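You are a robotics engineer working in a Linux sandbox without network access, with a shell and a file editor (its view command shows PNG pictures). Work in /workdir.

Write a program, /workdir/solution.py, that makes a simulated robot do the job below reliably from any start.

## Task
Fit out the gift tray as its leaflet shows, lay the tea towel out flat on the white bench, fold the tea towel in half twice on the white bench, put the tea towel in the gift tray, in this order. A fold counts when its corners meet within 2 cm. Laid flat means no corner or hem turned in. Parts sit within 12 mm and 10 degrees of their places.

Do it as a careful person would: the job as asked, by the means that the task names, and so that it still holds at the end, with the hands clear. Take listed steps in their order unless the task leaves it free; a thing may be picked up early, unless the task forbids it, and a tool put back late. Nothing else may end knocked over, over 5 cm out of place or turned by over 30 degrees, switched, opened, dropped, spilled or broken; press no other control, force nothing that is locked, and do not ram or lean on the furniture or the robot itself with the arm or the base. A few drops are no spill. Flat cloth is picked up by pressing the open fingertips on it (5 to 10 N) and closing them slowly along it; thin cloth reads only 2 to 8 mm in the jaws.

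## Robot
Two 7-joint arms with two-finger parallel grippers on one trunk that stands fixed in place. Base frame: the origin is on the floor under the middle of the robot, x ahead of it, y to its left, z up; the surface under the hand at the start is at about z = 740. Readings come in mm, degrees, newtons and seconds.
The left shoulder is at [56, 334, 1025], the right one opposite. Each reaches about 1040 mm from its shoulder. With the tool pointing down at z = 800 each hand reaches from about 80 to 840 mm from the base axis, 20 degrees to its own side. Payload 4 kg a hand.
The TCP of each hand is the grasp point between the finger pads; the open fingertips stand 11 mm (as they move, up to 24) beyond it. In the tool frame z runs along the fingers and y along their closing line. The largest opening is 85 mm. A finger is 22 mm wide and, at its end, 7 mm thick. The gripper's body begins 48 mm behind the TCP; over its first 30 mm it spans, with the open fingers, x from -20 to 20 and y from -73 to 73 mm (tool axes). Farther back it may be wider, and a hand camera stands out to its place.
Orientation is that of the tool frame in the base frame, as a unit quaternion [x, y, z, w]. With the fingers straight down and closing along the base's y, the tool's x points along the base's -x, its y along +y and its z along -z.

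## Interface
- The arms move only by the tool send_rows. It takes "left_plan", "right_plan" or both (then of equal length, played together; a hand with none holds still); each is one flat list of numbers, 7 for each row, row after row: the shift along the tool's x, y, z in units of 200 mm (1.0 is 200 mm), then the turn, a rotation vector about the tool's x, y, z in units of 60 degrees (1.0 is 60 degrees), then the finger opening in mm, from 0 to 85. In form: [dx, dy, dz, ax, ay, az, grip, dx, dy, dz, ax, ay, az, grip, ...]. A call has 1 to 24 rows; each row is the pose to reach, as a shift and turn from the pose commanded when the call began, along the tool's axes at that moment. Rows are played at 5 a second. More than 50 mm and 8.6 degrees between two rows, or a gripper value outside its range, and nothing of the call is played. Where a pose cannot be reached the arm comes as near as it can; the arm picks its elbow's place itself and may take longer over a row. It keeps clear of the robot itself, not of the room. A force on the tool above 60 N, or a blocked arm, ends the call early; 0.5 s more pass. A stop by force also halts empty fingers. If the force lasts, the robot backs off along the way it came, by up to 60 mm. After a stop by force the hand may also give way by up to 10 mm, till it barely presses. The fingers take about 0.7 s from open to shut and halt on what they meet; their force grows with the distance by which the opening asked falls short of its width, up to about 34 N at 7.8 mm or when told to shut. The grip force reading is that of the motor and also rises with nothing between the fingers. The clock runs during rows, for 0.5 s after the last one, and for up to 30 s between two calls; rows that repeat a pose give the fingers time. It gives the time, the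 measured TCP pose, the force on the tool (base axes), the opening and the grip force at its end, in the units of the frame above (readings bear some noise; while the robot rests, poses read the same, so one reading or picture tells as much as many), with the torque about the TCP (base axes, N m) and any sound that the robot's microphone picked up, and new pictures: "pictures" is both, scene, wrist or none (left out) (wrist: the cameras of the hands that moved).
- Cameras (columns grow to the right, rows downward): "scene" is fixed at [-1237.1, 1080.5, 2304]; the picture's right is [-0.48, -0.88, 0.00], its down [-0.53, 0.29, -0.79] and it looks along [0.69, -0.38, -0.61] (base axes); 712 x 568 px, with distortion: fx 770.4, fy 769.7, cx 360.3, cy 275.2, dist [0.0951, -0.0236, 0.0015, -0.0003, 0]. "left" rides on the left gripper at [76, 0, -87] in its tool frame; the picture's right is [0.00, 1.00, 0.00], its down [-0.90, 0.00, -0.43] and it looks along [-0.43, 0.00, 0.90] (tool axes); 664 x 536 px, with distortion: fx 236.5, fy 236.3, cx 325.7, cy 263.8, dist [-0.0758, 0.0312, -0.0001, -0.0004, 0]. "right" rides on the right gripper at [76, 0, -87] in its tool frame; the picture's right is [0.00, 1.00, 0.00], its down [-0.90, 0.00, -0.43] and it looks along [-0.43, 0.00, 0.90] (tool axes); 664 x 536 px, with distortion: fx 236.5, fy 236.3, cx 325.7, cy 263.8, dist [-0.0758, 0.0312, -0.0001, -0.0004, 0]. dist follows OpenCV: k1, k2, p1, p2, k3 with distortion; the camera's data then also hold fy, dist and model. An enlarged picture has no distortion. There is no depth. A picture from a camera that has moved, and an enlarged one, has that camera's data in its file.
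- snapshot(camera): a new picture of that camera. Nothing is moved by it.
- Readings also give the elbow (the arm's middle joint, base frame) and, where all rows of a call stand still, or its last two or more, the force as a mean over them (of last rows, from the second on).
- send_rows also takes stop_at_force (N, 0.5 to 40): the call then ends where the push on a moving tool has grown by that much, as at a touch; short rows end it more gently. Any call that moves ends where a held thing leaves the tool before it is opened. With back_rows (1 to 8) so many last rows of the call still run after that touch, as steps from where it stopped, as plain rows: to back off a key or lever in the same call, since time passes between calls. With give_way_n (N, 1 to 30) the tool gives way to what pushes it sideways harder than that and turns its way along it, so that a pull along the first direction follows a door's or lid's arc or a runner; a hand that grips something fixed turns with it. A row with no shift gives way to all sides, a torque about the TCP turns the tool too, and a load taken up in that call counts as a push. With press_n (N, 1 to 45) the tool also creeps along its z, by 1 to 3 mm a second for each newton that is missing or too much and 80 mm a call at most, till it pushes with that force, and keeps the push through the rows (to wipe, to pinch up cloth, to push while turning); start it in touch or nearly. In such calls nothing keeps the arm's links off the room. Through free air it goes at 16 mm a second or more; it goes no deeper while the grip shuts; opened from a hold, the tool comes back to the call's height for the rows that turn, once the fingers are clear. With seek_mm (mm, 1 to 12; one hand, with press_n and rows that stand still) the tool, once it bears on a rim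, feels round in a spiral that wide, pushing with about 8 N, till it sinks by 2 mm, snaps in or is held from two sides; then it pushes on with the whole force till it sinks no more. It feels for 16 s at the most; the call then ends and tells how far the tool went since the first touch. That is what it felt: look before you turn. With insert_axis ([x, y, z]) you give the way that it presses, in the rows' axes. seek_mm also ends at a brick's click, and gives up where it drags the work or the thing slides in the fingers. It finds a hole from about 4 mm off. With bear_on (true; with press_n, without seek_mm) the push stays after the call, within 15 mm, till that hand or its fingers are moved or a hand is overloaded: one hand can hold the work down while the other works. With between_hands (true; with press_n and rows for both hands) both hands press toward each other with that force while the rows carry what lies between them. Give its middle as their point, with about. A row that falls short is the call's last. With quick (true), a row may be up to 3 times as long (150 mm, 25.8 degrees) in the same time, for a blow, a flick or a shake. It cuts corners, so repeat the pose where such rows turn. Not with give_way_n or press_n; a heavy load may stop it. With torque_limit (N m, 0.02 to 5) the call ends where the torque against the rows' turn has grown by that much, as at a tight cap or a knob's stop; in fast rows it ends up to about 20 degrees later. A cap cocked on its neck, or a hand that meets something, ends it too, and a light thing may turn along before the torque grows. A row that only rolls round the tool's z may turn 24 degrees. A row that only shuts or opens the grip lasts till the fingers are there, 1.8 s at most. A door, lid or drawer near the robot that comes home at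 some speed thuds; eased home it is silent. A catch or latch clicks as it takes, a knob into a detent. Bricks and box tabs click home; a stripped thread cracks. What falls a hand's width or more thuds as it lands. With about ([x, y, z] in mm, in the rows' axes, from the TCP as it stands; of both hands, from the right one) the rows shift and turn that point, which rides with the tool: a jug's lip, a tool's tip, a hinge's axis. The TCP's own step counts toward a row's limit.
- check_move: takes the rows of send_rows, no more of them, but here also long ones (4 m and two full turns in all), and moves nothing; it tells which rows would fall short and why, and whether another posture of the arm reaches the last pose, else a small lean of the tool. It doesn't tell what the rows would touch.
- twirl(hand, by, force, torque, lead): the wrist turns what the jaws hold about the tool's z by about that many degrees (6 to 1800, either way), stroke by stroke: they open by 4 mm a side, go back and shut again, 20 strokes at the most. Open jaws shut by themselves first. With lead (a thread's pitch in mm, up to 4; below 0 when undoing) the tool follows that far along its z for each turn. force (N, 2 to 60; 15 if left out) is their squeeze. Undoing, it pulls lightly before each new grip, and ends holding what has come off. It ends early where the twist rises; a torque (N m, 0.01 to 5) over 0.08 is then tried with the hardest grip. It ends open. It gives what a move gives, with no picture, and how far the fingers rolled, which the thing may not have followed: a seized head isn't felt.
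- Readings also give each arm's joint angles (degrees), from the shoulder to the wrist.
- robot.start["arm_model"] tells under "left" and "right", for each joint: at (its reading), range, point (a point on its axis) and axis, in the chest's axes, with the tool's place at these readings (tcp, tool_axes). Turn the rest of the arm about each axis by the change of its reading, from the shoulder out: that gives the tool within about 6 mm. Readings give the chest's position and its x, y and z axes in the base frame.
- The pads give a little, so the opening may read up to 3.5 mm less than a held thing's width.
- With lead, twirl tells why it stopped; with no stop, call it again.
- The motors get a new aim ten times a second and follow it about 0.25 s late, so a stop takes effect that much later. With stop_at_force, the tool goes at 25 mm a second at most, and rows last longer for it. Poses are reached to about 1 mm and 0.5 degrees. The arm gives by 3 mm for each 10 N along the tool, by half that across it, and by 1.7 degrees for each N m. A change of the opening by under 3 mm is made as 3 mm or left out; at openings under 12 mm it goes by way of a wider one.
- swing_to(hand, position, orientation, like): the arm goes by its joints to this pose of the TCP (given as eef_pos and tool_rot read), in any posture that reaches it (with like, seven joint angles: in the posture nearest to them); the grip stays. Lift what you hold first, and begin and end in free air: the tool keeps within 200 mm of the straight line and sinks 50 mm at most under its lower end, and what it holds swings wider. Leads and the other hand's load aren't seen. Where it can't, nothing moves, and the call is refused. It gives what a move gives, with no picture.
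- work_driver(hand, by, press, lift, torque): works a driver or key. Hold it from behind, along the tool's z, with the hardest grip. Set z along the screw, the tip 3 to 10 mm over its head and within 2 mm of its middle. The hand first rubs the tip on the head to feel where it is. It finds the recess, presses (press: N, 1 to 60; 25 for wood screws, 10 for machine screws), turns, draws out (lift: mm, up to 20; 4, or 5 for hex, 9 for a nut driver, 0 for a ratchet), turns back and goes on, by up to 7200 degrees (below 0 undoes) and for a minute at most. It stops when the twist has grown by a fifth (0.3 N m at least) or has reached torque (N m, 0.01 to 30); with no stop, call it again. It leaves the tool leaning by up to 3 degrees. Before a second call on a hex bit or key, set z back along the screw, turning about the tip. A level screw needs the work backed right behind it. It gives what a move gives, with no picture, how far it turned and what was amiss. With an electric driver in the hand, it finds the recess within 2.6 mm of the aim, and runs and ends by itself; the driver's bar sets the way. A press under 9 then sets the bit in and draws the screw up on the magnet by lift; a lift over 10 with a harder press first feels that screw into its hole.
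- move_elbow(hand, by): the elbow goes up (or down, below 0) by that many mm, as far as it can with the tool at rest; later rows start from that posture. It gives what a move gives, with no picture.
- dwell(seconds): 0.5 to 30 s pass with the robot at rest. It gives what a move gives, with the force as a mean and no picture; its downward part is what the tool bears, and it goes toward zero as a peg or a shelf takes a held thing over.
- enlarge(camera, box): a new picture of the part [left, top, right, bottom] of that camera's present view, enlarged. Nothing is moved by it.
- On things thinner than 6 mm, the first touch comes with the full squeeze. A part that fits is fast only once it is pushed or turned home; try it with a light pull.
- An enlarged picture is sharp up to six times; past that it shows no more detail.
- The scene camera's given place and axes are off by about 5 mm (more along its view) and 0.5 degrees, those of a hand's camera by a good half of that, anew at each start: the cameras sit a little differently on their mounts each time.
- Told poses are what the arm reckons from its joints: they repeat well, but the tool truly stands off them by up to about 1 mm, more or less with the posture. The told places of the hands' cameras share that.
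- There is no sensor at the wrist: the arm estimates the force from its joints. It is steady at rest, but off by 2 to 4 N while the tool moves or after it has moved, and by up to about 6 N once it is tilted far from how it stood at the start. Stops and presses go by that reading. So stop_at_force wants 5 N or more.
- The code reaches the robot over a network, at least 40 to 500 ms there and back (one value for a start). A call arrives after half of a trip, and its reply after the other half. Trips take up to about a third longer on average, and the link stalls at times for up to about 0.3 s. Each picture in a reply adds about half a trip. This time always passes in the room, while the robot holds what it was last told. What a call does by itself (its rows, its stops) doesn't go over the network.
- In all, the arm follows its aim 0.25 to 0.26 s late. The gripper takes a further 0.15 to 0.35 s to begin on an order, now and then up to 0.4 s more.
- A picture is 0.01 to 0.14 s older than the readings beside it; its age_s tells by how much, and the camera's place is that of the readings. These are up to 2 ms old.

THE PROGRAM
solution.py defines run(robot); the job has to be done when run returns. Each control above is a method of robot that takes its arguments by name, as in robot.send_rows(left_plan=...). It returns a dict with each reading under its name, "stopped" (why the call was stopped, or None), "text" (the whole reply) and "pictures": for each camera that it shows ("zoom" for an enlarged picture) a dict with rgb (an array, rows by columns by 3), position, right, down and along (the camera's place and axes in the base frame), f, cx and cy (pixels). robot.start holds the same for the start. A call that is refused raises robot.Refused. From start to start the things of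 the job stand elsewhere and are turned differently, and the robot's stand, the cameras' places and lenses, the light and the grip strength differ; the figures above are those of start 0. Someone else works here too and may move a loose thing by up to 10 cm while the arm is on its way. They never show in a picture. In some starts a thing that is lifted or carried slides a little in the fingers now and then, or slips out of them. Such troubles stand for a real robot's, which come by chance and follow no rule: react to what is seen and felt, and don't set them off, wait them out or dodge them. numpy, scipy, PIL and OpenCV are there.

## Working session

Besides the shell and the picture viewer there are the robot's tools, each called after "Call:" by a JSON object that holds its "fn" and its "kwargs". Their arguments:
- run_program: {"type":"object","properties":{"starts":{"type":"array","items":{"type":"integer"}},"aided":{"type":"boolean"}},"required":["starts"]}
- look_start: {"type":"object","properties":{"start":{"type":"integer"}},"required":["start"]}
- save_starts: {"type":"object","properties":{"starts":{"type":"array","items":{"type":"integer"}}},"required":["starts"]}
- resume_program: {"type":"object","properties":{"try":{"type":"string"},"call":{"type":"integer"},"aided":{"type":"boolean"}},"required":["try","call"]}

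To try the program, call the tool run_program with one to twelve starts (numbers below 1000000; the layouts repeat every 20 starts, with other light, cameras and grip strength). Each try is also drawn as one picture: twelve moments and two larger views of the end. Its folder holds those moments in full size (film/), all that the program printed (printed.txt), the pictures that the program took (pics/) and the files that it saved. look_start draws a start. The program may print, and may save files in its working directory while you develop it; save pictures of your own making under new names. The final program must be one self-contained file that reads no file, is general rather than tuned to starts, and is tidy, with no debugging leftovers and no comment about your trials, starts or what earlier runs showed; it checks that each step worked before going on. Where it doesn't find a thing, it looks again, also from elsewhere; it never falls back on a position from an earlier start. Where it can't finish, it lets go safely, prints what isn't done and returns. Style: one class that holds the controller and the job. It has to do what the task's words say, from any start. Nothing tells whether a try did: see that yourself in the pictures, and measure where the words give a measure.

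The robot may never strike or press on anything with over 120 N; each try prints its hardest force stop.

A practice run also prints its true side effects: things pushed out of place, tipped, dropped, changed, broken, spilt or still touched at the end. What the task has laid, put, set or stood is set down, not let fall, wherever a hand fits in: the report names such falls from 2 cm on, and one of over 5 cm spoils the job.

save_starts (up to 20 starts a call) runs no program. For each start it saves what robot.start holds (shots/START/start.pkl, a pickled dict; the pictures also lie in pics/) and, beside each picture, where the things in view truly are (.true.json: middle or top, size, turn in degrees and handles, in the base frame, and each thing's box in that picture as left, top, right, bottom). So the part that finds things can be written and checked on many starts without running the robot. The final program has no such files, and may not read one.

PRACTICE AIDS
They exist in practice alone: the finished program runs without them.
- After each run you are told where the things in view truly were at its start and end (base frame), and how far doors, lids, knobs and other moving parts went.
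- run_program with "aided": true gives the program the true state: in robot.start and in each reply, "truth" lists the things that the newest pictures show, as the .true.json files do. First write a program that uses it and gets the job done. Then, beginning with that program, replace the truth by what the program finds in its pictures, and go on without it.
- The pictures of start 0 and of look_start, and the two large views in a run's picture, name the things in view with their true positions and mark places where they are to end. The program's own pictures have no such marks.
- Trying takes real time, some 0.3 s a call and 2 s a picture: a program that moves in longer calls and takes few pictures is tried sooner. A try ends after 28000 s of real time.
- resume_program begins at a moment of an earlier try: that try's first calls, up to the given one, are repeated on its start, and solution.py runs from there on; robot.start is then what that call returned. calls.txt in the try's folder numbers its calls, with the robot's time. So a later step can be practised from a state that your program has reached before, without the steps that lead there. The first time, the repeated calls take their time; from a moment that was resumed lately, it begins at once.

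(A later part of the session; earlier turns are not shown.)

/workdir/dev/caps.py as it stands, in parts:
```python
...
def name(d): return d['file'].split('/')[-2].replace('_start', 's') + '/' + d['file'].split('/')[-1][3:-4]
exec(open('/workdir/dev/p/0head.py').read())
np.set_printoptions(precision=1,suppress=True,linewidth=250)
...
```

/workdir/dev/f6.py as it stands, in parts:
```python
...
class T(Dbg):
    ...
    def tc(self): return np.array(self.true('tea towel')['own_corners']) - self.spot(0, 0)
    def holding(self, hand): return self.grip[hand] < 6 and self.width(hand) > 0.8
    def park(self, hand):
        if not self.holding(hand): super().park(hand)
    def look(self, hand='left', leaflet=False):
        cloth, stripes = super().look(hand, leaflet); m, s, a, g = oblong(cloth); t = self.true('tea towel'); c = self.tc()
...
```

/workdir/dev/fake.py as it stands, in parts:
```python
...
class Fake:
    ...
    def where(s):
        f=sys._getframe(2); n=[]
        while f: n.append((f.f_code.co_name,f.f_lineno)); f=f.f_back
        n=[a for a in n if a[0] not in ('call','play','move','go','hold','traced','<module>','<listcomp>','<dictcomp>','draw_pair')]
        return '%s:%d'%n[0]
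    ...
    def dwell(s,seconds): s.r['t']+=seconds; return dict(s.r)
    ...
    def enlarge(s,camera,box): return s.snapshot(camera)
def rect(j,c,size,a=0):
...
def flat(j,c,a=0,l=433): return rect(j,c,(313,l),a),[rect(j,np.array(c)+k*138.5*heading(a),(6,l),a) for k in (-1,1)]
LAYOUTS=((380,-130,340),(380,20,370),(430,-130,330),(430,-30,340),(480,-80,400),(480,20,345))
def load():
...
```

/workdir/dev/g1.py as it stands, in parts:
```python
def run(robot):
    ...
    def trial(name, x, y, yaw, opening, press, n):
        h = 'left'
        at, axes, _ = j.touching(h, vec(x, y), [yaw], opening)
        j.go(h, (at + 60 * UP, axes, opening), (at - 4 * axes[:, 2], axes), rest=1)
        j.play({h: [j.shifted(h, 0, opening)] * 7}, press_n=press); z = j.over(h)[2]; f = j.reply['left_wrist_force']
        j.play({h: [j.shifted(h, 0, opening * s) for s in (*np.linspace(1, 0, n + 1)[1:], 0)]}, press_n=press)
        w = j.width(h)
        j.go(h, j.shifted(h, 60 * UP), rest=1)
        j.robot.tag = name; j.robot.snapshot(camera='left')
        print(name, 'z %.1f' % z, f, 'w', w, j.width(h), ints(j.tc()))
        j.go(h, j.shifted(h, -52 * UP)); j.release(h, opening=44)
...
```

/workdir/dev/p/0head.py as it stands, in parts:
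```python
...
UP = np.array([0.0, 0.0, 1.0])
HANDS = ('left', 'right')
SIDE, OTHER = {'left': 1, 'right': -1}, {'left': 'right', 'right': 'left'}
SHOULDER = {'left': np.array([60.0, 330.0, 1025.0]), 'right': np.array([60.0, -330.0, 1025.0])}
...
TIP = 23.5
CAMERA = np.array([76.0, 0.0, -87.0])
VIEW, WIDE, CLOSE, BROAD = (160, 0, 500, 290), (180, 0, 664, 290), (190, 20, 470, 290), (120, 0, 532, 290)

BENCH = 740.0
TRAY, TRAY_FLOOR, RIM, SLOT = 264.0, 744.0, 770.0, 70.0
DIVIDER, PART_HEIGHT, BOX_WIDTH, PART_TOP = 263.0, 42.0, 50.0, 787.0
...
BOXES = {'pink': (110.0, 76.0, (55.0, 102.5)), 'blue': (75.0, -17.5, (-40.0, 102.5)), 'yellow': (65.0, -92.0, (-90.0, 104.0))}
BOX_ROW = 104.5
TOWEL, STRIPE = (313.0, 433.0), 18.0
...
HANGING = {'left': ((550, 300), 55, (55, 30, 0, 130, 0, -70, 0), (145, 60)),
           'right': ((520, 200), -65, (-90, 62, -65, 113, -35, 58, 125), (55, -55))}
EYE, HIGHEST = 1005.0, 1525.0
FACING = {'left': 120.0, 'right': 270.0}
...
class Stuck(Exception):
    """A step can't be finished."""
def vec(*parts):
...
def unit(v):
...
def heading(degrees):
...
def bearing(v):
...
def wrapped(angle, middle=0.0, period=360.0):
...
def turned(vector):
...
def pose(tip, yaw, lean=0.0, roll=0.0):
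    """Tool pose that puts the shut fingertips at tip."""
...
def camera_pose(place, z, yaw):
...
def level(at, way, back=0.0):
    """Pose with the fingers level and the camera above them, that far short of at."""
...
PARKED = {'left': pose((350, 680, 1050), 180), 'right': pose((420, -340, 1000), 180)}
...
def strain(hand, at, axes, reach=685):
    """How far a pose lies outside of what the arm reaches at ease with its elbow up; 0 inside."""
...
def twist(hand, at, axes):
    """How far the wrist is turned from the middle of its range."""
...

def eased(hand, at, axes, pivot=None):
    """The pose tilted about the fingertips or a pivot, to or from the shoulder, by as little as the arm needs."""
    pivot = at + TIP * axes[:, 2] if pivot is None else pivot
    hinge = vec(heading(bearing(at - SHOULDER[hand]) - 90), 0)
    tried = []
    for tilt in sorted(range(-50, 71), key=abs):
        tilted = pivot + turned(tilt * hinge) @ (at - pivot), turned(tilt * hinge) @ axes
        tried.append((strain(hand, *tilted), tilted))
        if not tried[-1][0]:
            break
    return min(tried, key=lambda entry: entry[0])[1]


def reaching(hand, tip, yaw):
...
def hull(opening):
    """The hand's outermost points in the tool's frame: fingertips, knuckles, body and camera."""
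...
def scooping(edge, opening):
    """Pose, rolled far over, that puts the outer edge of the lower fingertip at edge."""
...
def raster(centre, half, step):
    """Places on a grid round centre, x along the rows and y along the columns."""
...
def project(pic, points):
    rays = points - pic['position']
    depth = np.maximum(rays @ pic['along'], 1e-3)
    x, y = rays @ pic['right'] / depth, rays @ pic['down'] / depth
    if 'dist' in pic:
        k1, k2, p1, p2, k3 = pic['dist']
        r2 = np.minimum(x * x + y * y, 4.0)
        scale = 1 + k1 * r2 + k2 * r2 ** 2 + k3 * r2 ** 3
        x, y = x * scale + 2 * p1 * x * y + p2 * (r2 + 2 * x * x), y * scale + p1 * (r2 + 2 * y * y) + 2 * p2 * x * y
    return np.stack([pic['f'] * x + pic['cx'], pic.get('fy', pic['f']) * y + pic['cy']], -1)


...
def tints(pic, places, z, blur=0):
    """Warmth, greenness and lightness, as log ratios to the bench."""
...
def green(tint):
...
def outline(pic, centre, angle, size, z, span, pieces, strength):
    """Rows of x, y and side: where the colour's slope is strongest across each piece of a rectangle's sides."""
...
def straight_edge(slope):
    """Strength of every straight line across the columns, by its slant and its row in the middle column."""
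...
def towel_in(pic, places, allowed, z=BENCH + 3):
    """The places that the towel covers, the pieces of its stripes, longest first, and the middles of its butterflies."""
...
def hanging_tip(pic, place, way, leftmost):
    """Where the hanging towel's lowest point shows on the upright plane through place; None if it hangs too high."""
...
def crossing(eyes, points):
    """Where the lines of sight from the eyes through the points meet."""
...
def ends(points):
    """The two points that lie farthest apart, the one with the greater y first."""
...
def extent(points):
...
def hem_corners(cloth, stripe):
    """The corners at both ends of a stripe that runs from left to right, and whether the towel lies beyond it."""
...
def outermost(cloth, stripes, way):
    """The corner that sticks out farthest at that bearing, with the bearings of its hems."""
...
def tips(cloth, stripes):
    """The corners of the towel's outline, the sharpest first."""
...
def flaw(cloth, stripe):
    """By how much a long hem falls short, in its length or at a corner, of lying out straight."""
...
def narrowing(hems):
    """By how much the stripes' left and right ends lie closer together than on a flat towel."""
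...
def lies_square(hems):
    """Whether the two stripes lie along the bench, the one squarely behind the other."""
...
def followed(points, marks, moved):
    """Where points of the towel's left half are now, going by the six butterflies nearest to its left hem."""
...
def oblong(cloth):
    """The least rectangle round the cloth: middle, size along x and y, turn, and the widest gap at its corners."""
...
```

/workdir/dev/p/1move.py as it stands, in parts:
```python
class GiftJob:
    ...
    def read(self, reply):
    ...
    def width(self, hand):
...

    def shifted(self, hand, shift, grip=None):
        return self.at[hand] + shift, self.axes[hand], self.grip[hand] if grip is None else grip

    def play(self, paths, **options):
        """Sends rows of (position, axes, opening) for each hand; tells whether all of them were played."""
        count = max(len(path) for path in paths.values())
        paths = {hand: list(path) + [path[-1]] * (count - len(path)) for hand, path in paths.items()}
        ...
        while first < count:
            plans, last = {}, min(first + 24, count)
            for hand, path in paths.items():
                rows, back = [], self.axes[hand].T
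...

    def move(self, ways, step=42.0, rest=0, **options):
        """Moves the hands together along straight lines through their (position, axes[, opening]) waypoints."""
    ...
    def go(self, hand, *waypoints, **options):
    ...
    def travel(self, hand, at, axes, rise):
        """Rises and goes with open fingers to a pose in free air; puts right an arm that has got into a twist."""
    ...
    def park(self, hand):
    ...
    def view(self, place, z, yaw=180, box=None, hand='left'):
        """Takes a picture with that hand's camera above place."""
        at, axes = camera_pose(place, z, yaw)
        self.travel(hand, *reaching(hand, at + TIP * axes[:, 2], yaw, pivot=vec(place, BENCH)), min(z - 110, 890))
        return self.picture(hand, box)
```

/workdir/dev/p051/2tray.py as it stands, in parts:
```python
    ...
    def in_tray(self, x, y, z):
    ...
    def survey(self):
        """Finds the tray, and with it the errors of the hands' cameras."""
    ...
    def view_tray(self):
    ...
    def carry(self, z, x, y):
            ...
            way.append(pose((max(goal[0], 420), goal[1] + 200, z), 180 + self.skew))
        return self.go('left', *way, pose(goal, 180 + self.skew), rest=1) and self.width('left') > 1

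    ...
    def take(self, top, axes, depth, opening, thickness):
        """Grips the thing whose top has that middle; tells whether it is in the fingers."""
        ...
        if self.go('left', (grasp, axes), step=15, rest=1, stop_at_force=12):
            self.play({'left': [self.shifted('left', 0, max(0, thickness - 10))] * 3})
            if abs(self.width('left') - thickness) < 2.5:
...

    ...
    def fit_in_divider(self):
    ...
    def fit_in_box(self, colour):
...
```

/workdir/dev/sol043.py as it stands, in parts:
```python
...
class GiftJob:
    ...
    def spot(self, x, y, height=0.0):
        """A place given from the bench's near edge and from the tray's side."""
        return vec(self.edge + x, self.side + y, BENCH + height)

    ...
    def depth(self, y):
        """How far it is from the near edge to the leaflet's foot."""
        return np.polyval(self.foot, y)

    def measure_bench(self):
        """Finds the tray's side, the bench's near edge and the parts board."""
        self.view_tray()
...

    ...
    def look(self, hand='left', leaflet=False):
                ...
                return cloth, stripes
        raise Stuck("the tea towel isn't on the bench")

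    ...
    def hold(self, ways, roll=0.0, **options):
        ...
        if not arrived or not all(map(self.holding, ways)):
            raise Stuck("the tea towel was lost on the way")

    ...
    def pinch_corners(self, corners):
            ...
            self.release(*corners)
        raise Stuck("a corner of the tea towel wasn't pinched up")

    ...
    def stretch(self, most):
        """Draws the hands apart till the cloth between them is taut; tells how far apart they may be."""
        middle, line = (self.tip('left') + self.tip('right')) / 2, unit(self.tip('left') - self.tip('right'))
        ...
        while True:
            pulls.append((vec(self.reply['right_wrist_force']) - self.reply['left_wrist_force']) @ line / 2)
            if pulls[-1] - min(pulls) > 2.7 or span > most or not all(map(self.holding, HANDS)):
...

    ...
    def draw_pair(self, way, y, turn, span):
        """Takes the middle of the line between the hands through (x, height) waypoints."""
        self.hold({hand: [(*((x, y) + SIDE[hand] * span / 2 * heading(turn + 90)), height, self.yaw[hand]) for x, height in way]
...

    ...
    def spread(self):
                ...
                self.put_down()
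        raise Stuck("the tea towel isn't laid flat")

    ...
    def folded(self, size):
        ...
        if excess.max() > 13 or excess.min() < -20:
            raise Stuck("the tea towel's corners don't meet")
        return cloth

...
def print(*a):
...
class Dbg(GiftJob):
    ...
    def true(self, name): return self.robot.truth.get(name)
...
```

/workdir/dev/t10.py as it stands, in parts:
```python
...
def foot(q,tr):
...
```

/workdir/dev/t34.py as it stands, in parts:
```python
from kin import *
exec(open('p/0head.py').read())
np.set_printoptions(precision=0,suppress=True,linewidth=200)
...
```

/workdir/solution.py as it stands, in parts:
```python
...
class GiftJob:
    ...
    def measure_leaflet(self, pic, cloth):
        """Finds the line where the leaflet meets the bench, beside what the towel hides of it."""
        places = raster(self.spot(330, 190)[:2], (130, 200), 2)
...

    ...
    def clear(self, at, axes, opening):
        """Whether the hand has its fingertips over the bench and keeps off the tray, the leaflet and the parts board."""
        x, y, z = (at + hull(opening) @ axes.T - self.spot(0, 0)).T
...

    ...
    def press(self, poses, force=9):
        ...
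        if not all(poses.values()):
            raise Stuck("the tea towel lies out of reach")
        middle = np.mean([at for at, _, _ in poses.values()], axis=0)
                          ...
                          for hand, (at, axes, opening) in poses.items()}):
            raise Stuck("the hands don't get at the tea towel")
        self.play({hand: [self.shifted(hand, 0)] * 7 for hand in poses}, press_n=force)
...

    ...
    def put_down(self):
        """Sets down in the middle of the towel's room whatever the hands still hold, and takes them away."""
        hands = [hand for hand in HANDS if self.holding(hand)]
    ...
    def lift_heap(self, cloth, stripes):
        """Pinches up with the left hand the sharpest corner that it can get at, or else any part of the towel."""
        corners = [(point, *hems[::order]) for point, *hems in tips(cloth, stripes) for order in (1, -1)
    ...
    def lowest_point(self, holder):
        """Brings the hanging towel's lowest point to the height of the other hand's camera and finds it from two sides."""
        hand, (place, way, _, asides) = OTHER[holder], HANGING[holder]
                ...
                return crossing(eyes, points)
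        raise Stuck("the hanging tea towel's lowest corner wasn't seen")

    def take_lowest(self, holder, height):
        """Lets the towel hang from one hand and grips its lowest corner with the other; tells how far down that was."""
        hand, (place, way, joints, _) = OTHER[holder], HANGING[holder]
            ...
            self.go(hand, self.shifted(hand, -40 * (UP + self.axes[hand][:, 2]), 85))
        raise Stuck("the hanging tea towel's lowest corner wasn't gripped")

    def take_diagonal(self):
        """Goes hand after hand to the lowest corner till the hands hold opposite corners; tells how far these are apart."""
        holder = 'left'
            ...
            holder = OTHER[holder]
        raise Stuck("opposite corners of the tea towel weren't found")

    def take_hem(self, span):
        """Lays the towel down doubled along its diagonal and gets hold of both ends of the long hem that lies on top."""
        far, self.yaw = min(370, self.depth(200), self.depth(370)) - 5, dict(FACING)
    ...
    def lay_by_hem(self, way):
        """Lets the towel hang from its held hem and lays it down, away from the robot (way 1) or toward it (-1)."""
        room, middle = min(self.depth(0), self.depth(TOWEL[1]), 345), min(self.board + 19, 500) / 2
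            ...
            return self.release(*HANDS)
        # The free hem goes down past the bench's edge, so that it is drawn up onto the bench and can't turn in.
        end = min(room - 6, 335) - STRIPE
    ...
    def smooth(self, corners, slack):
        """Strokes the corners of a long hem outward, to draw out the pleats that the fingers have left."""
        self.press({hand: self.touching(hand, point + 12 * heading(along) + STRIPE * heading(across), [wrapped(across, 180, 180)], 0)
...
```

```bash
cd /workdir/dev; python3 - <<'E'
import re
def sub(f,a,b):
    s=open(f).read(); assert s.count(a)==1,(f,a,s.count(a)); open(f,'w').write(s.replace(a,b))
sub('p/0head.py','''def eased(hand, at, axes, pivot=None):
    """The pose tilted about the fingertips or a pivot, to or from the shoulder, by as little as the arm needs."""''','''def eased(hand, at, axes, pivot=None, free=lambda at, axes: True):
    """The pose tilted about the fingertips or a pivot, to or from the shoulder, by as little as arm and room need."""''')
sub('p/0head.py','tried.append((strain(hand, *tilted), tilted))','tried.append((strain(hand, *tilted) + 15 * (not free(*tilted)), tilted))')
sub('p/1move.py','''            plans, last = {}, min(first + 24, count)
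''','''            plans, last, held = {}, min(first + 24, count), list(filter(self.holding, paths))
''')
sub('p/1move.py','''                row = re.search(r'row (\\d+)', stopped)
                if 'left the tool' not in stopped or any(self.width(hand) < max(0.8, self.grip[hand] + 3) and self.grip[hand] < 42 for hand in paths):
                    return False
                first = first + int(row[1]) if row else last
                paths = {hand: path for hand, path in paths.items()}
                continue
''','''                if 'left the tool' not in stopped or not all(map(self.holding, held)):
                    return False
                row = re.search(r'row (\\d+)', stopped)
                first = first + int(row[1]) - 1 if row else last
                continue
''')
sub('p/1move.py','''    def shifted(self, hand''','''    def holding(self, hand):
        return self.grip[hand] in (0, BOX_GRIP) and self.width(hand) > self.grip[hand] + 0.8

    def shifted(self, hand''')
sub('p/0head.py','BOX_ROW = 104.5','BOX_ROW, BOX_GRIP = 104.5, 39.0')
sub('p/1move.py','''        at, axes = camera_pose(place, z, yaw)
        self.travel(hand, *reaching(hand, at + TIP * axes[:, 2], yaw, pivot=vec(place, BENCH)), min(z - 110, 890))
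''','''        self.travel(hand, *eased(hand, *camera_pose(place, z, yaw), vec(place, BENCH)), min(z - 110, 890))
''')
sub('p/2tray.py',"rest=1) and self.width('left') > 1","rest=1) and self.holding('left')")
sub('p/2tray.py',"max(0, thickness - 10))","BOX_GRIP * (thickness > BOX_GRIP))")
E
cat > p/3towel.py <<'E'

    # The towel's room on the bench

    def spot(self, x, y, height=0.0):
        """A place given from the bench's near edge and from the tray's side."""
        return vec(self.edge + x, self.side + y, BENCH + height)

    def over(self, hand):
        return self.tip(hand) - self.spot(0, 0)

    def depth(self, y):
        """How far it is from the near edge to the leaflet's foot."""
        return np.polyval(self.foot, np.clip(y, 20, 370))

    def measure_bench(self):
        """Finds the tray's side, the bench's near edge and the parts board."""
        self.view_tray()
        self.side = max(self.in_tray(x, TRAY / 2 + 3, 0)[1] for x in (-TRAY / 2, TRAY / 2))
        pic = self.view((self.tray[0], self.side + 300), 1200)
        places = raster((self.tray[0] - 150, self.side + 220), (170, 200), 1)
        lightness = np.median(np.nan_to_num(tints(pic, places, BENCH)[..., 2], nan=-2), axis=1)
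        self.edge = places[np.argmax(lightness > np.percentile(lightness, 70) - 0.25), 0, 0]
        places = raster(self.spot(200, 450)[:2], (170, 200), 2)
        tint = tints(pic, places, BENCH + 6, 1)
        board = ndimage.binary_opening((tint[..., 2] < -0.55) & (tint[..., 0] < 0) & (tint[..., 1] > 0.02), iterations=3)
        self.board = places[board][:, 1].min(initial=self.side + 500) - self.side
        self.foot = vec(0, 365)

    def measure_leaflet(self, pic, cloth):
        """Finds the line where the leaflet meets the bench, beside what the towel hides of it."""
        places = raster(self.spot(330, 190)[:2], (130, 200), 2)
        groove = ndimage.gaussian_filter1d(tints(pic, places, BENCH)[..., 2], 1.0, axis=0, order=2)
        hidden = cKDTree(cloth).query(places, distance_upper_bound=10)[0] < 10
        slants, lines = straight_edge(np.where(hidden, 0.1, np.nan_to_num(groove).clip(0, 0.012) / 0.012))
        best = np.argmax(lines.max(1))
        row = np.argmax(lines[best] > 0.7 * lines.max())
        if lines.max() > 0.35:
            self.foot = vec(slants[best], 200 + 2 * row - 190 * slants[best])

    def look(self, hand='left', leaflet=False):
        """Looks down on the bench for the towel: the places that it covers, its stripes and its butterflies."""
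        if hand == 'left' and not self.holding('right'):
            self.park('right')
        for x, y, z in ((235, 225, 1180), (200, 150, 1200)):
            pic = self.view(self.spot(x, y - 70 * (hand == 'right'))[:2], z - 40 * (hand == 'right'), 180, BROAD, hand)
            places = raster(self.spot(210, 300)[:2], (210, 297), 1.5)
            for again in (True, False)[not leaflet:]:
                towel = towel_in(pic, places, places[..., 0] < self.edge + self.depth(places[..., 1] - self.side) + 4)
                if again and len(towel[0]):
                    self.measure_leaflet(pic, towel[0])
            if len(towel[0]):
                return towel
        raise Stuck("the tea towel isn't on the bench")

    def off_leaflet(self, at, axes, opening=0):
        x, y, z = (at + hull(opening) @ axes.T - self.spot(0, 0)).T
        behind_tray = self.tray[0] - self.edge + TRAY / 2 + 45
        return np.all(z > 2 * (x - np.maximum(self.depth(y), behind_tray * (y < 0))))

    def clear(self, at, axes, opening):
        """Whether the hand has its fingertips over the bench and keeps off the tray, the leaflet and the parts board."""
        x, y, z = (at + hull(opening) @ axes.T - self.spot(0, 0)).T
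        tray = (y < 0) & (np.abs(x + self.edge - self.tray[0]) < TRAY / 2 + 12)
        tops = np.max([50 * tray, 10 * (y > self.board - 2), 28 * (y > self.board + 25)], axis=0)
        return x[:4].min() > -6 and not np.any((tops > 0) & (z < tops)) and self.off_leaflet(at, axes, opening)

    # Handling cloth

    def bear(self, ways, **options):
        """Moves hands that hold the cloth."""
        if not self.move(ways, **options) or not all(map(self.holding, ways)):
            raise Stuck("the tea towel was lost on the way")

    def hold(self, ways, **options):
        """Takes the cloth through each hand's (x, y, height, yaw) waypoints."""
        self.bear({hand: [reaching(hand, self.spot(*point[:3]), point[3]) for point in way] for hand, way in ways.items()}, **options)

    def line(self):
        """Where the middle of the line from the right hand to the left one is, and its bearing."""
        return vec((self.over('left') + self.over('right'))[:2] / 2, bearing(self.tip('left') - self.tip('right')))

    def carry_line(self, way):
        """Takes the line between the hands through (x, y, bearing, height, roll) waypoints; the hands turn and roll with it."""
        ways, back = {hand: [] for hand in HANDS}, turned(-self.line()[2] * UP)
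        for x, y, angle, height, roll in way:
            for hand in HANDS:
                axes = turned(angle * UP) @ turned(vec(roll, 0, 0)) @ back @ self.axes[hand]
                tip = self.spot(*(vec(x, y) + SIDE[hand] * self.apart() / 2 * heading(angle)), height)
                ways[hand].append(eased(hand, tip - TIP * axes[:, 2], axes, free=self.off_leaflet))
        self.bear(ways, step=25, rest=1)

    def touching(self, hand, place, yaws, opening=50, lean=0):
        """Pose with both open fingertips just over place, as near to that lean as arm and room allow; None if there is none."""
        for yaw in yaws:
            for angle in sorted(range(-34, 35, 2), key=lambda angle: abs(angle - lean)):
                at, axes = pose(vec(place, BENCH + 2 + 11 * abs(heading(angle)[1])), yaw, angle)
                if strain(hand, at, axes, 704) < 2 and abs(twist(hand, at, axes)) < 135 and self.clear(at, axes, opening):
                    return at, axes, opening

    def at_corner(self, hand, corner, slants=(0,)):
        """Pose for pinching up a corner with the fingers closing along its first hem, or at a slant to it; else None."""
        point, closing, ridge = corner
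        yaw = wrapped(ridge, 180 + bearing(point - SHOULDER[hand][:2]), 180)
        for slant in slants:
            for inset in (38, 57):
                touch = self.touching(hand, point + inset * heading(closing) + STRIPE * heading(ridge), yaw + slant + vec(0, 180))
                if touch:
                    return touch

    def press(self, poses, force):
        """Sets each hand's fingertips down at its pose."""
        if not all(poses.values()):
            raise Stuck("the tea towel lies out of reach")
        middle = np.mean([at for at, _, _ in poses.values()], axis=0)
        if not self.move({hand: [(at + 75 * UP + 25 * unit(at - middle), axes, opening), (at - 6 * axes[:, 2], axes)]
                          for hand, (at, axes, opening) in poses.items()}):
            raise Stuck("the hands don't get at the tea towel")
        self.play({hand: [self.shifted(hand, 0)] * 7 for hand in poses}, press_n=force)
        self.yaw.update({hand: bearing(self.axes[hand][:, 1]) - 90 for hand in poses})

    def stroke(self, poses, drags, force=5):
        """Drags the cloth under each hand's pose along the bench."""
        self.press(poses, force)
        count = 3 + int(max(map(np.linalg.norm, drags.values())) / 8)
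        self.play({hand: [self.shifted(hand, vec(min(1, k / count) * vec(drags[hand]), 0)) for k in range(1, count + 2)] for hand in poses},
                  press_n=force)
        self.move({hand: [self.shifted(hand, 90 * UP)] for hand in poses})

    def nip(self, hands):
        """Closes the pressed fingers on the cloth and lifts it a little; tells which hands have missed it."""
        self.play({hand: [self.shifted(hand, 0, self.grip[hand] * share) for share in (0.8, 0.6, 0.4, 0.2, 0, 0)] for hand in hands}, press_n=8)
        self.play({hand: [self.shifted(hand, height * UP) for height in (2.5, 2.5, 2.5, 8, 16, 25)] for hand in hands})
        return [hand for hand in hands if not self.holding(hand)]

    def pinch(self, poses):
        """Pinches up the cloth under each hand's pose."""
        for _ in range(2):
            self.press(poses, 8)
            poses = {hand: poses[hand] for hand in self.nip(poses)}
            if not poses:
                return
        raise Stuck("the tea towel wasn't pinched up")

    def pinch_corners(self, corners):
        self.pinch({hand: self.at_corner(hand, corner, (0, 30, -30, 60, -60)) for hand, corner in corners.items()})

    def release(self, *hands, opening=42, rise=15, back=0):
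        """Opens the fingers without their digging into what lies below, and takes them away."""
        self.play({hand: [self.shifted(hand, UP * share * opening / 2 * abs(self.axes[hand][2, 1]), opening) for share in (0.5, 1, 1)]
                   for hand in hands})
        ways = {hand: [self.shifted(hand, height * UP - back * self.axes[hand][:, 2]) for height in (rise, 90)] for hand in hands}
        if not self.move(ways):
            self.move({hand: way[1:] for hand, way in ways.items()})

    def put_down(self):
        """Sets down in the middle of the towel's room whatever the hands still hold, and takes them away."""
        hands = list(filter(self.holding, HANDS))
        self.move({hand: [self.shifted(hand, 0, 0 if hand in hands else 42)] * 2
                   + [self.shifted(hand, UP * max(0, 130 - self.over(hand)[2]))] for hand in HANDS})
        for hand in HANDS:
            if hand not in hands and self.axes[hand][2, 2] > -0.4:
                self.go(hand, self.shifted(hand, 150 * UP))
                self.swing(hand, *self.abreast(hand, 270))
            if hand not in hands and (hand == 'right' or hands):
                self.park(hand)
        if hands:
            half = np.clip(self.apart() / 2, 95, 130) * (len(hands) - 1)
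            self.move({hand: [self.abreast(hand, half, 220)] for hand in hands})
            self.move({hand: [reaching(hand, self.spot(190, 220 + SIDE[hand] * half, height), FACING[hand]) for height in (480, 30)]
                       for hand in hands})
            self.release(*hands)

    def apart(self):
        return np.linalg.norm(self.tip('left') - self.tip('right'))

    def stretch(self, most):
        """Draws the hands apart till the cloth between them is taut; tells how far apart they may be."""
        middle, line = (self.tip('left') + self.tip('right')) / 2, unit(self.tip('left') - self.tip('right'))
        pulls, span = [], self.apart()
        while True:
            pulls.append((vec(self.reply['right_wrist_force']) - self.reply['left_wrist_force']) @ line / 2)
            if pulls[-1] - min(pulls) > 2.7 or span > most or not all(map(self.holding, HANDS)):
                return span - 7
            span += 8
            self.move({hand: [self.shifted(hand, middle + SIDE[hand] * span / 2 * line - self.tip(hand))] for hand in HANDS}, rest=1)

    def draw_pair(self, way, y, span, **options):
        """Takes the middle of the line between the hands through (x, height) waypoints."""
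        self.hold({hand: [(x, y + SIDE[hand] * span / 2, height, self.yaw[hand]) for x, height in way] for hand in HANDS}, **options)

    def settle(self):
        self.read(self.robot.dwell(seconds=1.5))

    # Getting hold of a long hem

    def abreast(self, hand, out=140, y=275):
        return reaching(hand, vec(480, y + SIDE[hand] * out, 1280), FACING[hand])

    def lift_heap(self, cloth, stripes):
        """Pinches up with the left hand the sharpest corner that it can get at, or else any part of the towel."""
        corners = [(point, *hems[::order]) for point, *hems in tips(cloth, stripes) for order in (1, -1)
                   if point[0] < self.edge + self.depth(point[1] - self.side) - 25]
        inner = cloth[np.argsort(np.linalg.norm(cloth - self.spot(165, 230)[:2], axis=1))[::300]]
        corners += [(point - (STRIPE, 38), 90, 0) for point in inner]
        self.pinch_corners({'left': next((corner for corner in corners if self.at_corner('left', corner)), corners[0])})
        self.hold({'left': [(*self.over('left')[:2], 100, self.yaw['left'])]})
        self.go('left', self.abreast('left'))

    def lowest_point(self, holder):
        """Brings the hanging towel's lowest point to the height of the other hand's camera and finds it from two sides."""
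        hand, (place, way, _, asides) = OTHER[holder], HANGING[holder]
        eyes, points = [], []
        for _ in range(10):
            eye = vec(place + asides[0] * heading(way + 90) - 280 * heading(way), EYE - CAMERA[0])
            self.go(hand, level(eye, way, CAMERA[2]), rest=2)
            if not self.holding(holder):
                break
            pic = self.picture(hand)
            point = hanging_tip(pic, place, way, asides[0] - 15 if hand == 'right' else 140)
            rise = min(-60 if point is None else 45 if point[2] < EYE + 8 else EYE + 30 - point[2], HIGHEST - self.tip(holder)[2])
            if point is None or abs(rise) > 20 and not points:
                eyes, points = [], []
                self.go(holder, self.shifted(holder, rise * UP), step=25)
                continue
            eyes, points, asides = eyes[-1:] + [pic['position']], points[-1:] + [point], asides[::-1]
            if len(points) == 2 and np.linalg.norm(crossing(eyes, points)[:2] - place) < 150:
                return crossing(eyes, points)
        raise Stuck("the hanging tea towel's lowest corner wasn't seen")

    def take_lowest(self, holder, height):
        """Lets the towel hang from one hand and grips its lowest corner with the other; tells how far down that was."""
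        hand, (place, way, joints, _) = OTHER[holder], HANGING[holder]
        self.go(hand, (*self.abreast(hand, 270), 85))
        self.swing(hand, *level(vec(place, 1090), way, 200), joints)
        hang = pose(vec(place, height), 180 + bearing(place - SHOULDER[holder][:2]) - 90 * SIDE[holder], 0, 75 * SIDE[holder])
        if holder == 'left':
            self.go(holder, hang)
        else:
            self.swing(holder, *hang, (49, 15, 0, 50, 0, 40, 90))
        self.settle()
        for _ in range(3):
            corner = self.lowest_point(holder) + 20 * UP
            self.go(hand, level(corner - 45 * UP, way, 60), level(corner - 25 * UP, way, 10), level(corner, way, -4), step=25, rest=1)
            self.play({hand: [self.shifted(hand, 0, 0)] * 5})
            if self.holding(hand):
                length = np.linalg.norm(self.at['left'] - self.at['right'])
                self.move({hand: [self.abreast(hand)] for hand in HANDS})
                return length
            self.go(hand, self.shifted(hand, -40 * (UP + self.axes[hand][:, 2]), 85))
        raise Stuck("the hanging tea towel's lowest corner wasn't gripped")

    def take_diagonal(self):
        """Goes hand after hand to the lowest corner till the hands hold opposite corners; tells how far these are apart."""
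        holder = 'left'
        for count in range(5):
            length = self.take_lowest(holder, HIGHEST if count else 1450)
            if not all(map(self.holding, HANDS)):
                break
            if count and length > 472 - 10 * count:
                return length
            self.play({holder: [self.shifted(holder, 0, 60)] * 4})
            holder = OTHER[holder]
        raise Stuck("opposite corners of the tea towel weren't found")

    def take_hem(self, span):
        """Lays the towel down doubled along its diagonal and gets hold of both ends of the long hem that lies on top."""
        far, self.yaw = min(370, self.depth(200), self.depth(370)) - 5, dict(FACING)
        self.draw_pair([(far, 310)], 35 + span / 2, span - 10, rest=2)
        span = self.stretch(500)
        self.draw_pair([(far, 268), (far - 60, 235), (90, 60)], 35 + span / 2, span, step=28)
        self.hold({'left': [(70, 35 + span, 40, FACING['left'])], 'right': [(70, 35, 14, FACING['right'])]})
        self.release('right')
        cloth, stripes, _ = self.look('right', leaflet=True)
        if sum(extent(stripe) ** 2 * np.sign(np.subtract(*ends(stripe))[0]) for stripe in stripes[:4]) < 0:
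            self.pinch_corners({'right': outermost(cloth, stripes, -30)})
            return
        self.pinch_corners({'right': outermost(cloth, stripes, -100)})
        self.release('left')
        self.pinch_corners({'left': outermost(cloth[cloth[:, 0] >= min(self.edge + 135, cloth[:, 0].max())], stripes, 30)})

    # Laying the towel out

    def lay_by_hem(self, way):
        """Lets the towel hang from its held hem and lays it down, away from the robot (way 1) or toward it (-1)."""
        room, middle = min(self.depth(0), self.depth(TOWEL[1]), 365), min(self.board + 19, 500) / 2
        turn = 90 - self.line()[2]
        lifts = {hand: (*self.over(hand)[:2], 70, self.yaw[hand]) for hand in HANDS}
        self.yaw = {hand: yaw + turn * (yaw != FACING[hand]) for hand, yaw in self.yaw.items()}
        start, span = -16 if way > 0 else room - 5, min(self.apart() - 5, 395)
        self.hold({hand: [lifts[hand], (170, middle + SIDE[hand] * span / 2, 375, self.yaw[hand])] for hand in HANDS}, rest=2)
        span = self.stretch(420)
        self.draw_pair([(start, 338)], middle, span, step=28)
        self.settle()
        if way < 0:
            self.draw_pair([(start, 310), (start - 75, 265), (60, 55), (22, 22)], middle, span, step=28)
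            return self.release(*HANDS)
        # The free hem goes down past the bench's edge, so that it is drawn up onto the bench and can't turn in.
        end = min(room - 6, 335) - STRIPE
        self.draw_pair([(start, 255), (start + 70, 240), (end - 25, 45), (end, 24)], middle, span, step=28)
        poses = {hand: self.touching(hand, self.tip(hand)[:2] - (0, 9 * SIDE[hand]), [self.yaw[hand]], 40) for hand in HANDS}
        if all(poses.values()) and self.move({hand: [(at - 3 * axes[:, 2], axes)] for hand, (at, axes, _) in poses.items()}):
            self.play({hand: [self.shifted(hand, vec(0, SIDE[hand] * out, 0), opening)
                              for opening, out in ((0, 0), (0, 0), (14, 0), (28, 4), (42, 10), (42, 18), (42, 24), (42, 26))]
                       for hand in HANDS}, press_n=4)
        self.release(*HANDS)

    def smooth(self, cloth, hem, narrow):
        """Strokes the corners of a long hem outward, to draw out the pleats that the fingers have left."""
        poses, drags = {}, {}
        for (hand, (point, along, across)), lack in zip(hem_corners(cloth, hem)[0].items(), np.clip(narrow, 0, 12)):
            poses[hand] = self.touching(hand, point + 12 * heading(along) + STRIPE * heading(across), [wrapped(across, 180, 180)], 0)
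            drags[hand] = -(TOWEL[1] + 3 - extent(hem)) / 2 * heading(along) - lack * heading(across)
        self.stroke(poses, drags)

    def spread(self):
        """Lays the towel out flat; gives its stripes, the far one first, and its butterflies."""
        lays, smoothed, squared = 0, 0, 0
        for count in range(40):
            cloth, stripes, marks = self.look(leaflet=count < 2)
            hems = sorted((stripe for stripe in stripes[:2] if extent(stripe) > 280), key=lambda stripe: -stripe[:, 0].mean())
            flaws = [flaw(cloth, hem) for hem in hems]
            laid = len(hems) == 2 and lies_square(hems)
            if laid and max(*flaws, narrowing(hems).max() - 4) < min(5 + squared, 12):
                return hems, marks
            squared += laid
            try:
                if laid and min(flaws) < 12 and max(flaws) < 26 and smoothed < 2:
                    smoothed += 1
                    self.smooth(cloth, hems[np.argmax(flaws)], narrowing(hems))
                    continue
                for k in np.argsort(np.maximum(flaws, 8), kind='stable')[:2 * (lays < 5)]:
                    corners, beyond = hem_corners(cloth, hems[k])
                    if flaws[k] < 30 and all(self.at_corner(hand, corners[hand]) for hand in HANDS):
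                        lays, smoothed = lays + 1, 0
                        self.pinch_corners(corners)
                        self.lay_by_hem(-1 if beyond else 1)
                        break
                else:
                    lays, smoothed = 0, 0
                    self.lift_heap(cloth, stripes)
                    self.take_hem(self.take_diagonal())
                    self.lay_by_hem(-1)
            except Stuck as trouble:
                self.note(trouble)
                self.put_down()
        raise Stuck("the tea towel isn't laid flat")

    # Folding the towel and putting it away

    def folded(self, size):
        """Looks at the folded towel and checks its outline."""
        cloth, stripes, marks = self.look()
        cloth = cloth[cloth[:, 1] > self.side + 24]
        excess = oblong(cloth)[1] - size
        if excess.max() > 13 or excess.min() < -20:
            raise Stuck("the tea towel's corners don't meet")
        return cloth, stripes, marks

    def bring_in_reach(self, corners, marks):
        """Draws the flat towel toward the tray till the right hand can pinch its middle; tells where its corners then count."""
        middles = corners.mean(1)
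        way = next((way for way in range(0, 130, 10) if self.touching('right', middles[1] - (0, way), [180])), 0)
        if not way:
            return corners
        self.stroke({hand: self.touching(hand, middle - (30 * SIDE[hand], 45), [270], 30) for hand, middle in zip(HANDS, middles)},
                    {hand: (0, -way - 14) for hand in HANDS}, 8)
        return followed(corners, marks, self.look()[2])

    def fold_once(self, corners, marks):
        """Lifts the flat towel by the middles of its long hems and lays it down doubled, the fold toward the tray."""
        corners = self.bring_in_reach(corners, marks)
        yaw = bearing((corners[:, 0] - corners[:, 1]).sum(0)) + 90
        self.pinch({hand: self.touching(hand, middle, [yaw]) for hand, middle in zip(HANDS, corners.mean(1))})
        x = min(172, self.depth(100) - 166, self.depth(370) - 166)
        self.carry_line([(*self.line(), 60, 0)] + [(x, y, 0, height, roll) for y, height, roll in (
            (380, 240, 35), (380, 240, 35), (345, 190, 40), (200, 60, 50), (160, 15, 50), (112, 8, 50))])
        self.release(*HANDS, opening=30, rise=4, back=35)

    def doubled(self, corners, marks):
        """Looks at the doubled towel: the places that it covers, and how far its lower half juts out at the far and near hem."""
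        cloth, stripes, moved = self.folded((TOWEL[0], TOWEL[1] / 2))
        upper, dyed = followed(corners[:, 0], marks, moved), np.concatenate(stripes)
        out = heading(bearing(upper[0] - upper[1]) + 90)
        juts = []
        for end in upper:
            along = (dyed[np.abs((dyed - end) @ (out[1], -out[0])) < 25] - end) @ out
            juts.append(along.max() if along.max() > 3 else min(along.max(), TOWEL[1] - 6 + 2 * along.min()))
        return cloth, vec(juts)

    def true_up(self, cloth, jut):
        """Strokes the upper half along the lower one by that much."""
        middle, size, turn, _ = oblong(cloth)
        out = heading(turn + 90)
        self.stroke({'left': self.touching('left', middle + np.sign(jut) * (size[1] / 2 - 50) * out, [270 + turn], 75)}, {'left': jut * out})

    def pinch_doubled(self, cloth):
        """Pinches up both layers of the doubled towel at the ends of its middle line; tells whether the lower one has come along."""
        middle, _, turn, _ = oblong(cloth)
        out = heading(turn + 90)
        along = (cloth[np.abs((cloth - middle) @ heading(turn)) < 25] - middle) @ out
        hem, fold = middle + np.percentile(along, 99.7) * out, middle + np.percentile(along, 0.3) * out
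        self.pinch({'left': self.touching('left', hem - 11.5 * out, [270 + turn], lean=-18),
                    'right': self.touching('right', fold + 10 * out, [270 + turn])})
        self.carry_line([(*self.line(), 55, 0)])
        tint = tints(self.picture('left', BELOW), hem + raster((0, -18), (5, 7), 1) @ (heading(turn), out), BENCH + 1)
        self.wedge = np.median(tint[..., 0] + 0.7 * tint[..., 1])
        return self.wedge < 0.04

    def fold_again(self):
        """Turns the doubled towel, held by its middle line, and lays it down with the new fold toward the tray."""
        start, x = self.line(), np.clip(self.depth(200) - 190, 135, 200)
        self.carry_line([(*(start + share * ((x, 110, 0) - start)), 190, 0) for share in np.linspace(0, 1, 7)]
                        + [(x, y, 0, height, roll) for y, height, roll in (
                            (360, 175, 35), (360, 175, 35), (325, 135, 40), (220, 45, 50), (190, 16, 50), (150, 10, 50))])
        self.release(*HANDS, opening=32, rise=4, back=35)
        return self.folded((TOWEL[1] / 2, TOWEL[0] / 2))[0]

    def stow(self, cloth):
        """Scoops the folded towel up by its last fold and draws it over the boxes into the tray's wide bay."""
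        middle, size, turn, _ = oblong(cloth)
        folds = {hand: middle + SIDE[hand] * 88 * heading(turn) - size[1] / 2 * heading(turn + 90) for hand in HANDS}

        def scoop(*steps):
            return {hand: [scooping(vec(folds[hand] + (0, y), BENCH + z), opening) for y, z, opening in steps] for hand in HANDS}
        self.move({hand: [(way[0][0] + (25 * SIDE[hand], 0, 0), *way[0][1:]), way[1]] for hand, way in scoop((-12, 120, 46), (-12, 50, 46)).items()}, rest=1)
        self.move(scoop((-12, 1, 46)), step=15, rest=1)
        self.move(scoop((35, 0.5, 46)), step=10, rest=1)
        self.play(scoop(*[(35, 1, opening) for opening in (36, 26, 16, 0, 0)]))
        x, y, angle = self.line()
        self.carry_line([(x, y + 45, angle, 75, -10), (x, y + 45, angle, 235, -25)]
                        + [(*(self.in_tray(0, y, 0) - self.spot(0, 0))[:2], self.skew, height, roll - 50) for y, height, roll in (
                            (135, 235, 20), (125, 178, 25), (40, 112, 35), (-50, 52, 35), (-100, 19, 35))])
        self.release(*HANDS, opening=30, rise=15, back=30)

    def fetch(self):
        """Takes the towel from the tray by one of its butterflies and sets it down on the bench."""
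        self.park('right')
        places = raster(self.tray, 200, 1.5)
        printed = places[ndimage.binary_opening(green(tints(self.view(self.tray, 1150, 180, BROAD), places, TRAY_FLOOR + 12, 0.8)), iterations=2)]
        if not len(printed):
            raise Stuck("the tea towel wasn't found")
        place = printed[np.argmin(np.linalg.norm(printed - self.in_tray(0, -32, 0)[:2], axis=1))]
        self.go('left', (*pose(vec(place, PART_TOP + 25), 180), 50))
        self.go('left', pose(vec(place, TRAY_FLOOR), 180), step=12, stop_at_force=12)
        self.play({'left': [self.shifted('left', 0)] * 4}, press_n=8)
        self.nip(['left'])
        self.go('left', self.shifted('left', 430 * UP))
        self.put_down()
E
python3 - <<'E'
def sub(f,a,b):
    s=open(f).read(); assert s.count(a)==1,(f,a,s.count(a)); open(f,'w').write(s.replace(a,b))
sub('/workdir/dev/p/0head.py','''VIEW, WIDE, CLOSE, BROAD = (160, 0, 500, 290), (180, 0, 664, 290), (190, 20, 470, 290), (120, 0, 532, 290)''','''# Parts of a hand camera's view; the fingers hide what lies under row 290.
VIEW, WIDE, CLOSE, BROAD = (160, 0, 500, 290), (180, 0, 664, 290), (190, 20, 470, 290), (120, 0, 532, 290)
BELOW = (236, 180, 416, 330)''')
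E
cat > fbase.py <<'E'
T0, LIMIT = time.time(), 2700
def pairs(c): return [int(np.linalg.norm(c[i] - c[j])) for i, j in ((0, 1), (3, 2), (0, 3), (1, 2), (0, 2), (1, 3))]
def ints(a): return str(np.round(np.array(a, float)).astype(int).tolist()).replace(' ', '')
class T(Dbg):
    fails = 0
    def note(self, e):
        print('#%d t%d !! %s' % (self.robot.calls, self.robot.t, e)); self.fails += 1
        if self.fails > 8: raise SystemExit
    def tc(self): return np.array(self.true('tea towel')['own_corners']) - self.spot(0, 0)
    def joints(self, h): return h[0] + ints(self.reply[h + '_joint angles'])
    def look(self, hand='left', leaflet=False):
        cloth, stripes, marks = super().look(hand, leaflet); m, s, a, g = oblong(cloth); t = self.true('tea towel'); c = self.tc()
        print('#%d t%d look%s' % (self.robot.calls, self.robot.t, hand[0]), ints(s), 'a%.0f' % a, ['%d/%d' % (extent(p), flaw(cloth, p)) for p in sorted(stripes[:2], key=lambda p: -p[:, 0].mean()) if extent(p) > 100],
              'n' + ints(narrowing(stripes[:2])) if len(stripes) > 1 and extent(stripes[1]) > 280 else '', 'm%d' % len(marks), '|', t['lies_open'], ints(c), ints(pairs(c)))
        return cloth, stripes, marks
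    def press(self, poses, force):
        super().press(poses, force); self.z = {h: self.over(h)[2] for h in poses}
    def play(self, paths, **o):
        r = super().play(paths, **o)
        if o.get('press_n') == 8: self.w = {h: self.width(h) for h in HANDS}
        return r
    def nip(self, hands):
        r = super().nip(hands)
        print('#%d   pinch' % self.robot.calls, *['%s %s y%d l%d z%.0f w%.1f>%.1f' % (h[0], ints(self.over(h)[:2]), self.yaw.get(h, 0) % 360, np.degrees(np.arccos(min(1, -self.axes[h][2, 2]))), getattr(self, 'z', {}).get(h, 0), self.w[h], self.width(h)) for h in hands])
        return r
    def swing(self, hand, at, axes, like=None):
        r = super().swing(hand, at, axes, like)
        if not r or like is not None and np.abs(np.subtract(like, self.reply[hand + '_joint angles'])).max() > 35: print('      swing', r, self.joints(hand))
        return r
    def lowest_point(self, holder):
        try: p = super().lowest_point(holder)
        except Stuck as e:
            if not self.holding(holder): raise
            p = None
        c = self.tc() + self.spot(0, 0); low = c[np.argmin(c[:, 2])]
        print('#%d t%d  low' % (self.robot.calls, self.robot.t), holder[0], 'z%d' % self.tip(holder)[2], 'err', None if p is None else ints(p - low), ints(low - self.tip(holder)))
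        return low if p is None or np.linalg.norm(p - low) > 60 else p
    def take_lowest(self, holder, height):
        r = super().take_lowest(holder, height)
        print('#%d   grab L%d' % (self.robot.calls, r), 'w%.1f' % self.width(OTHER[holder])); return r
    def stretch(self, b):
        a = self.apart(); r = super().stretch(b); print('      stretch %d -> %d' % (a, r)); return r
    def lay_by_hem(self, way):
        print('      LAY', way); super().lay_by_hem(way)
    def stroke(self, poses, drags, force=5):
        print('      STROKE', sys._getframe(1).f_code.co_name, *[h[0] + ints(p[0][:2] - self.spot(0, 0)[:2]) + '+' + ints(drags[h]) for h, p in poses.items() if p]); super().stroke(poses, drags, force)
E
cat > g3.py <<'E'
LIMIT = 3400
class X(T):
    def folded(self, size):
        cloth, stripes, marks = self.look(); cloth = cloth[cloth[:, 1] > self.side + 24]
        if np.abs(oblong(cloth)[1] - size).max() > 60: raise Stuck('far from folded')
        return cloth, stripes, marks
    def snap(self, tag, *hands):
        for h in hands: self.robot.tag = tag; self.robot.enlarge(camera=h, box=[166, 200, 486, 440])
    def offs(self, order):
        c = self.tc(); return ' '.join(ints(c[a, :2] - c[b, :2]) for a, b in order)
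    def cycle(self):
        hems, marks = self.spread(); corners = np.array([ends(hem) for hem in hems]); c = self.tc()
        k = [[np.argmin(np.linalg.norm(c[:, :2] + self.spot(0, 0)[:2] - p, axis=1)) for p in row] for row in corners]   # [far, near][left, right]
        one = [(k[0][1], k[0][0]), (k[1][1], k[1][0])]; two = [(k[1][0], k[0][0]), (k[1][1], k[0][1])]
        print('FLAT t%d foot' % self.robot.t, self.foot * (100, 1), self.true('tea towel')['lies_open'], 'middle err', ints([corners[i].mean(0) - self.spot(0, 0)[:2] - c[k[i], :2].mean(0) for i in (0, 1)]))
        self.fold_once(corners, marks)
        for n in range(3):
            try: cloth, juts = self.doubled(corners, marks)
            except Stuck as e:
                if 'upper' not in str(e): raise
                print('      (%s)' % e); cloth, juts = self.folded((313, 216))[0], vec(5, 5)
            print('FOLD1' if not n else 'TRUED', 'juts', ints(juts), 'true lower-upper', self.offs(one))
            if abs(juts.mean() - 5) < 5 or n == 2 or self.rng.random() < 0.25 and not n: break
            self.true_up(cloth, juts.mean() - 5)
        for n in range(3):
            ok = self.pinch_doubled(cloth); print('WEDGE %.3f' % self.wedge, ok)
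            if ok or n == 2: break
            self.carry_line([(*self.line(), 12, 0)]); self.release(*HANDS, opening=50)
            cloth = self.folded((313, 216))[0]; print('RETRY true', self.offs(one))
        cloth = self.fold_again(); print('FOLD2 t%d' % self.robot.t, pairs(self.tc()), 'halves', self.offs(one), 'sides', self.offs(two), 'size', ints(oblong(cloth)[1]))
        self.stow(cloth); self.park('right'); self.view_tray()
        print('STOWED t%d' % self.robot.t, pairs(self.tc()), 'halves', self.offs(one), 'sides', self.offs(two), ints(self.tc() + self.spot(0, 0) - vec(self.tray, 744)), self.true('tea towel')['top_z'])
        self.robot.tag = 'stowed'; self.robot.enlarge(camera='left', box=list(CLOSE))
        if time.time() - T0 > LIMIT - 500: raise SystemExit
        self.fetch()
def run(robot):
    j = X(robot); j.rng = np.random.default_rng(int(j.at['left'][0] * 10))
    j.survey()
    try:
        j.fit_in_divider()
        for colour in BOXES: print('BOX', colour, j.fit_in_box(colour))
    except Stuck as e: print('TRAY STUCK', e)
    j.measure_bench(); print('END bench t%d' % j.robot.t, int(j.edge), int(j.side), j.board)
    try:
        while True:
            try: j.cycle()
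            except Stuck as e:
                j.note(e); j.put_down()
                if 'on the bench' in str(e):
                    try: j.fetch()
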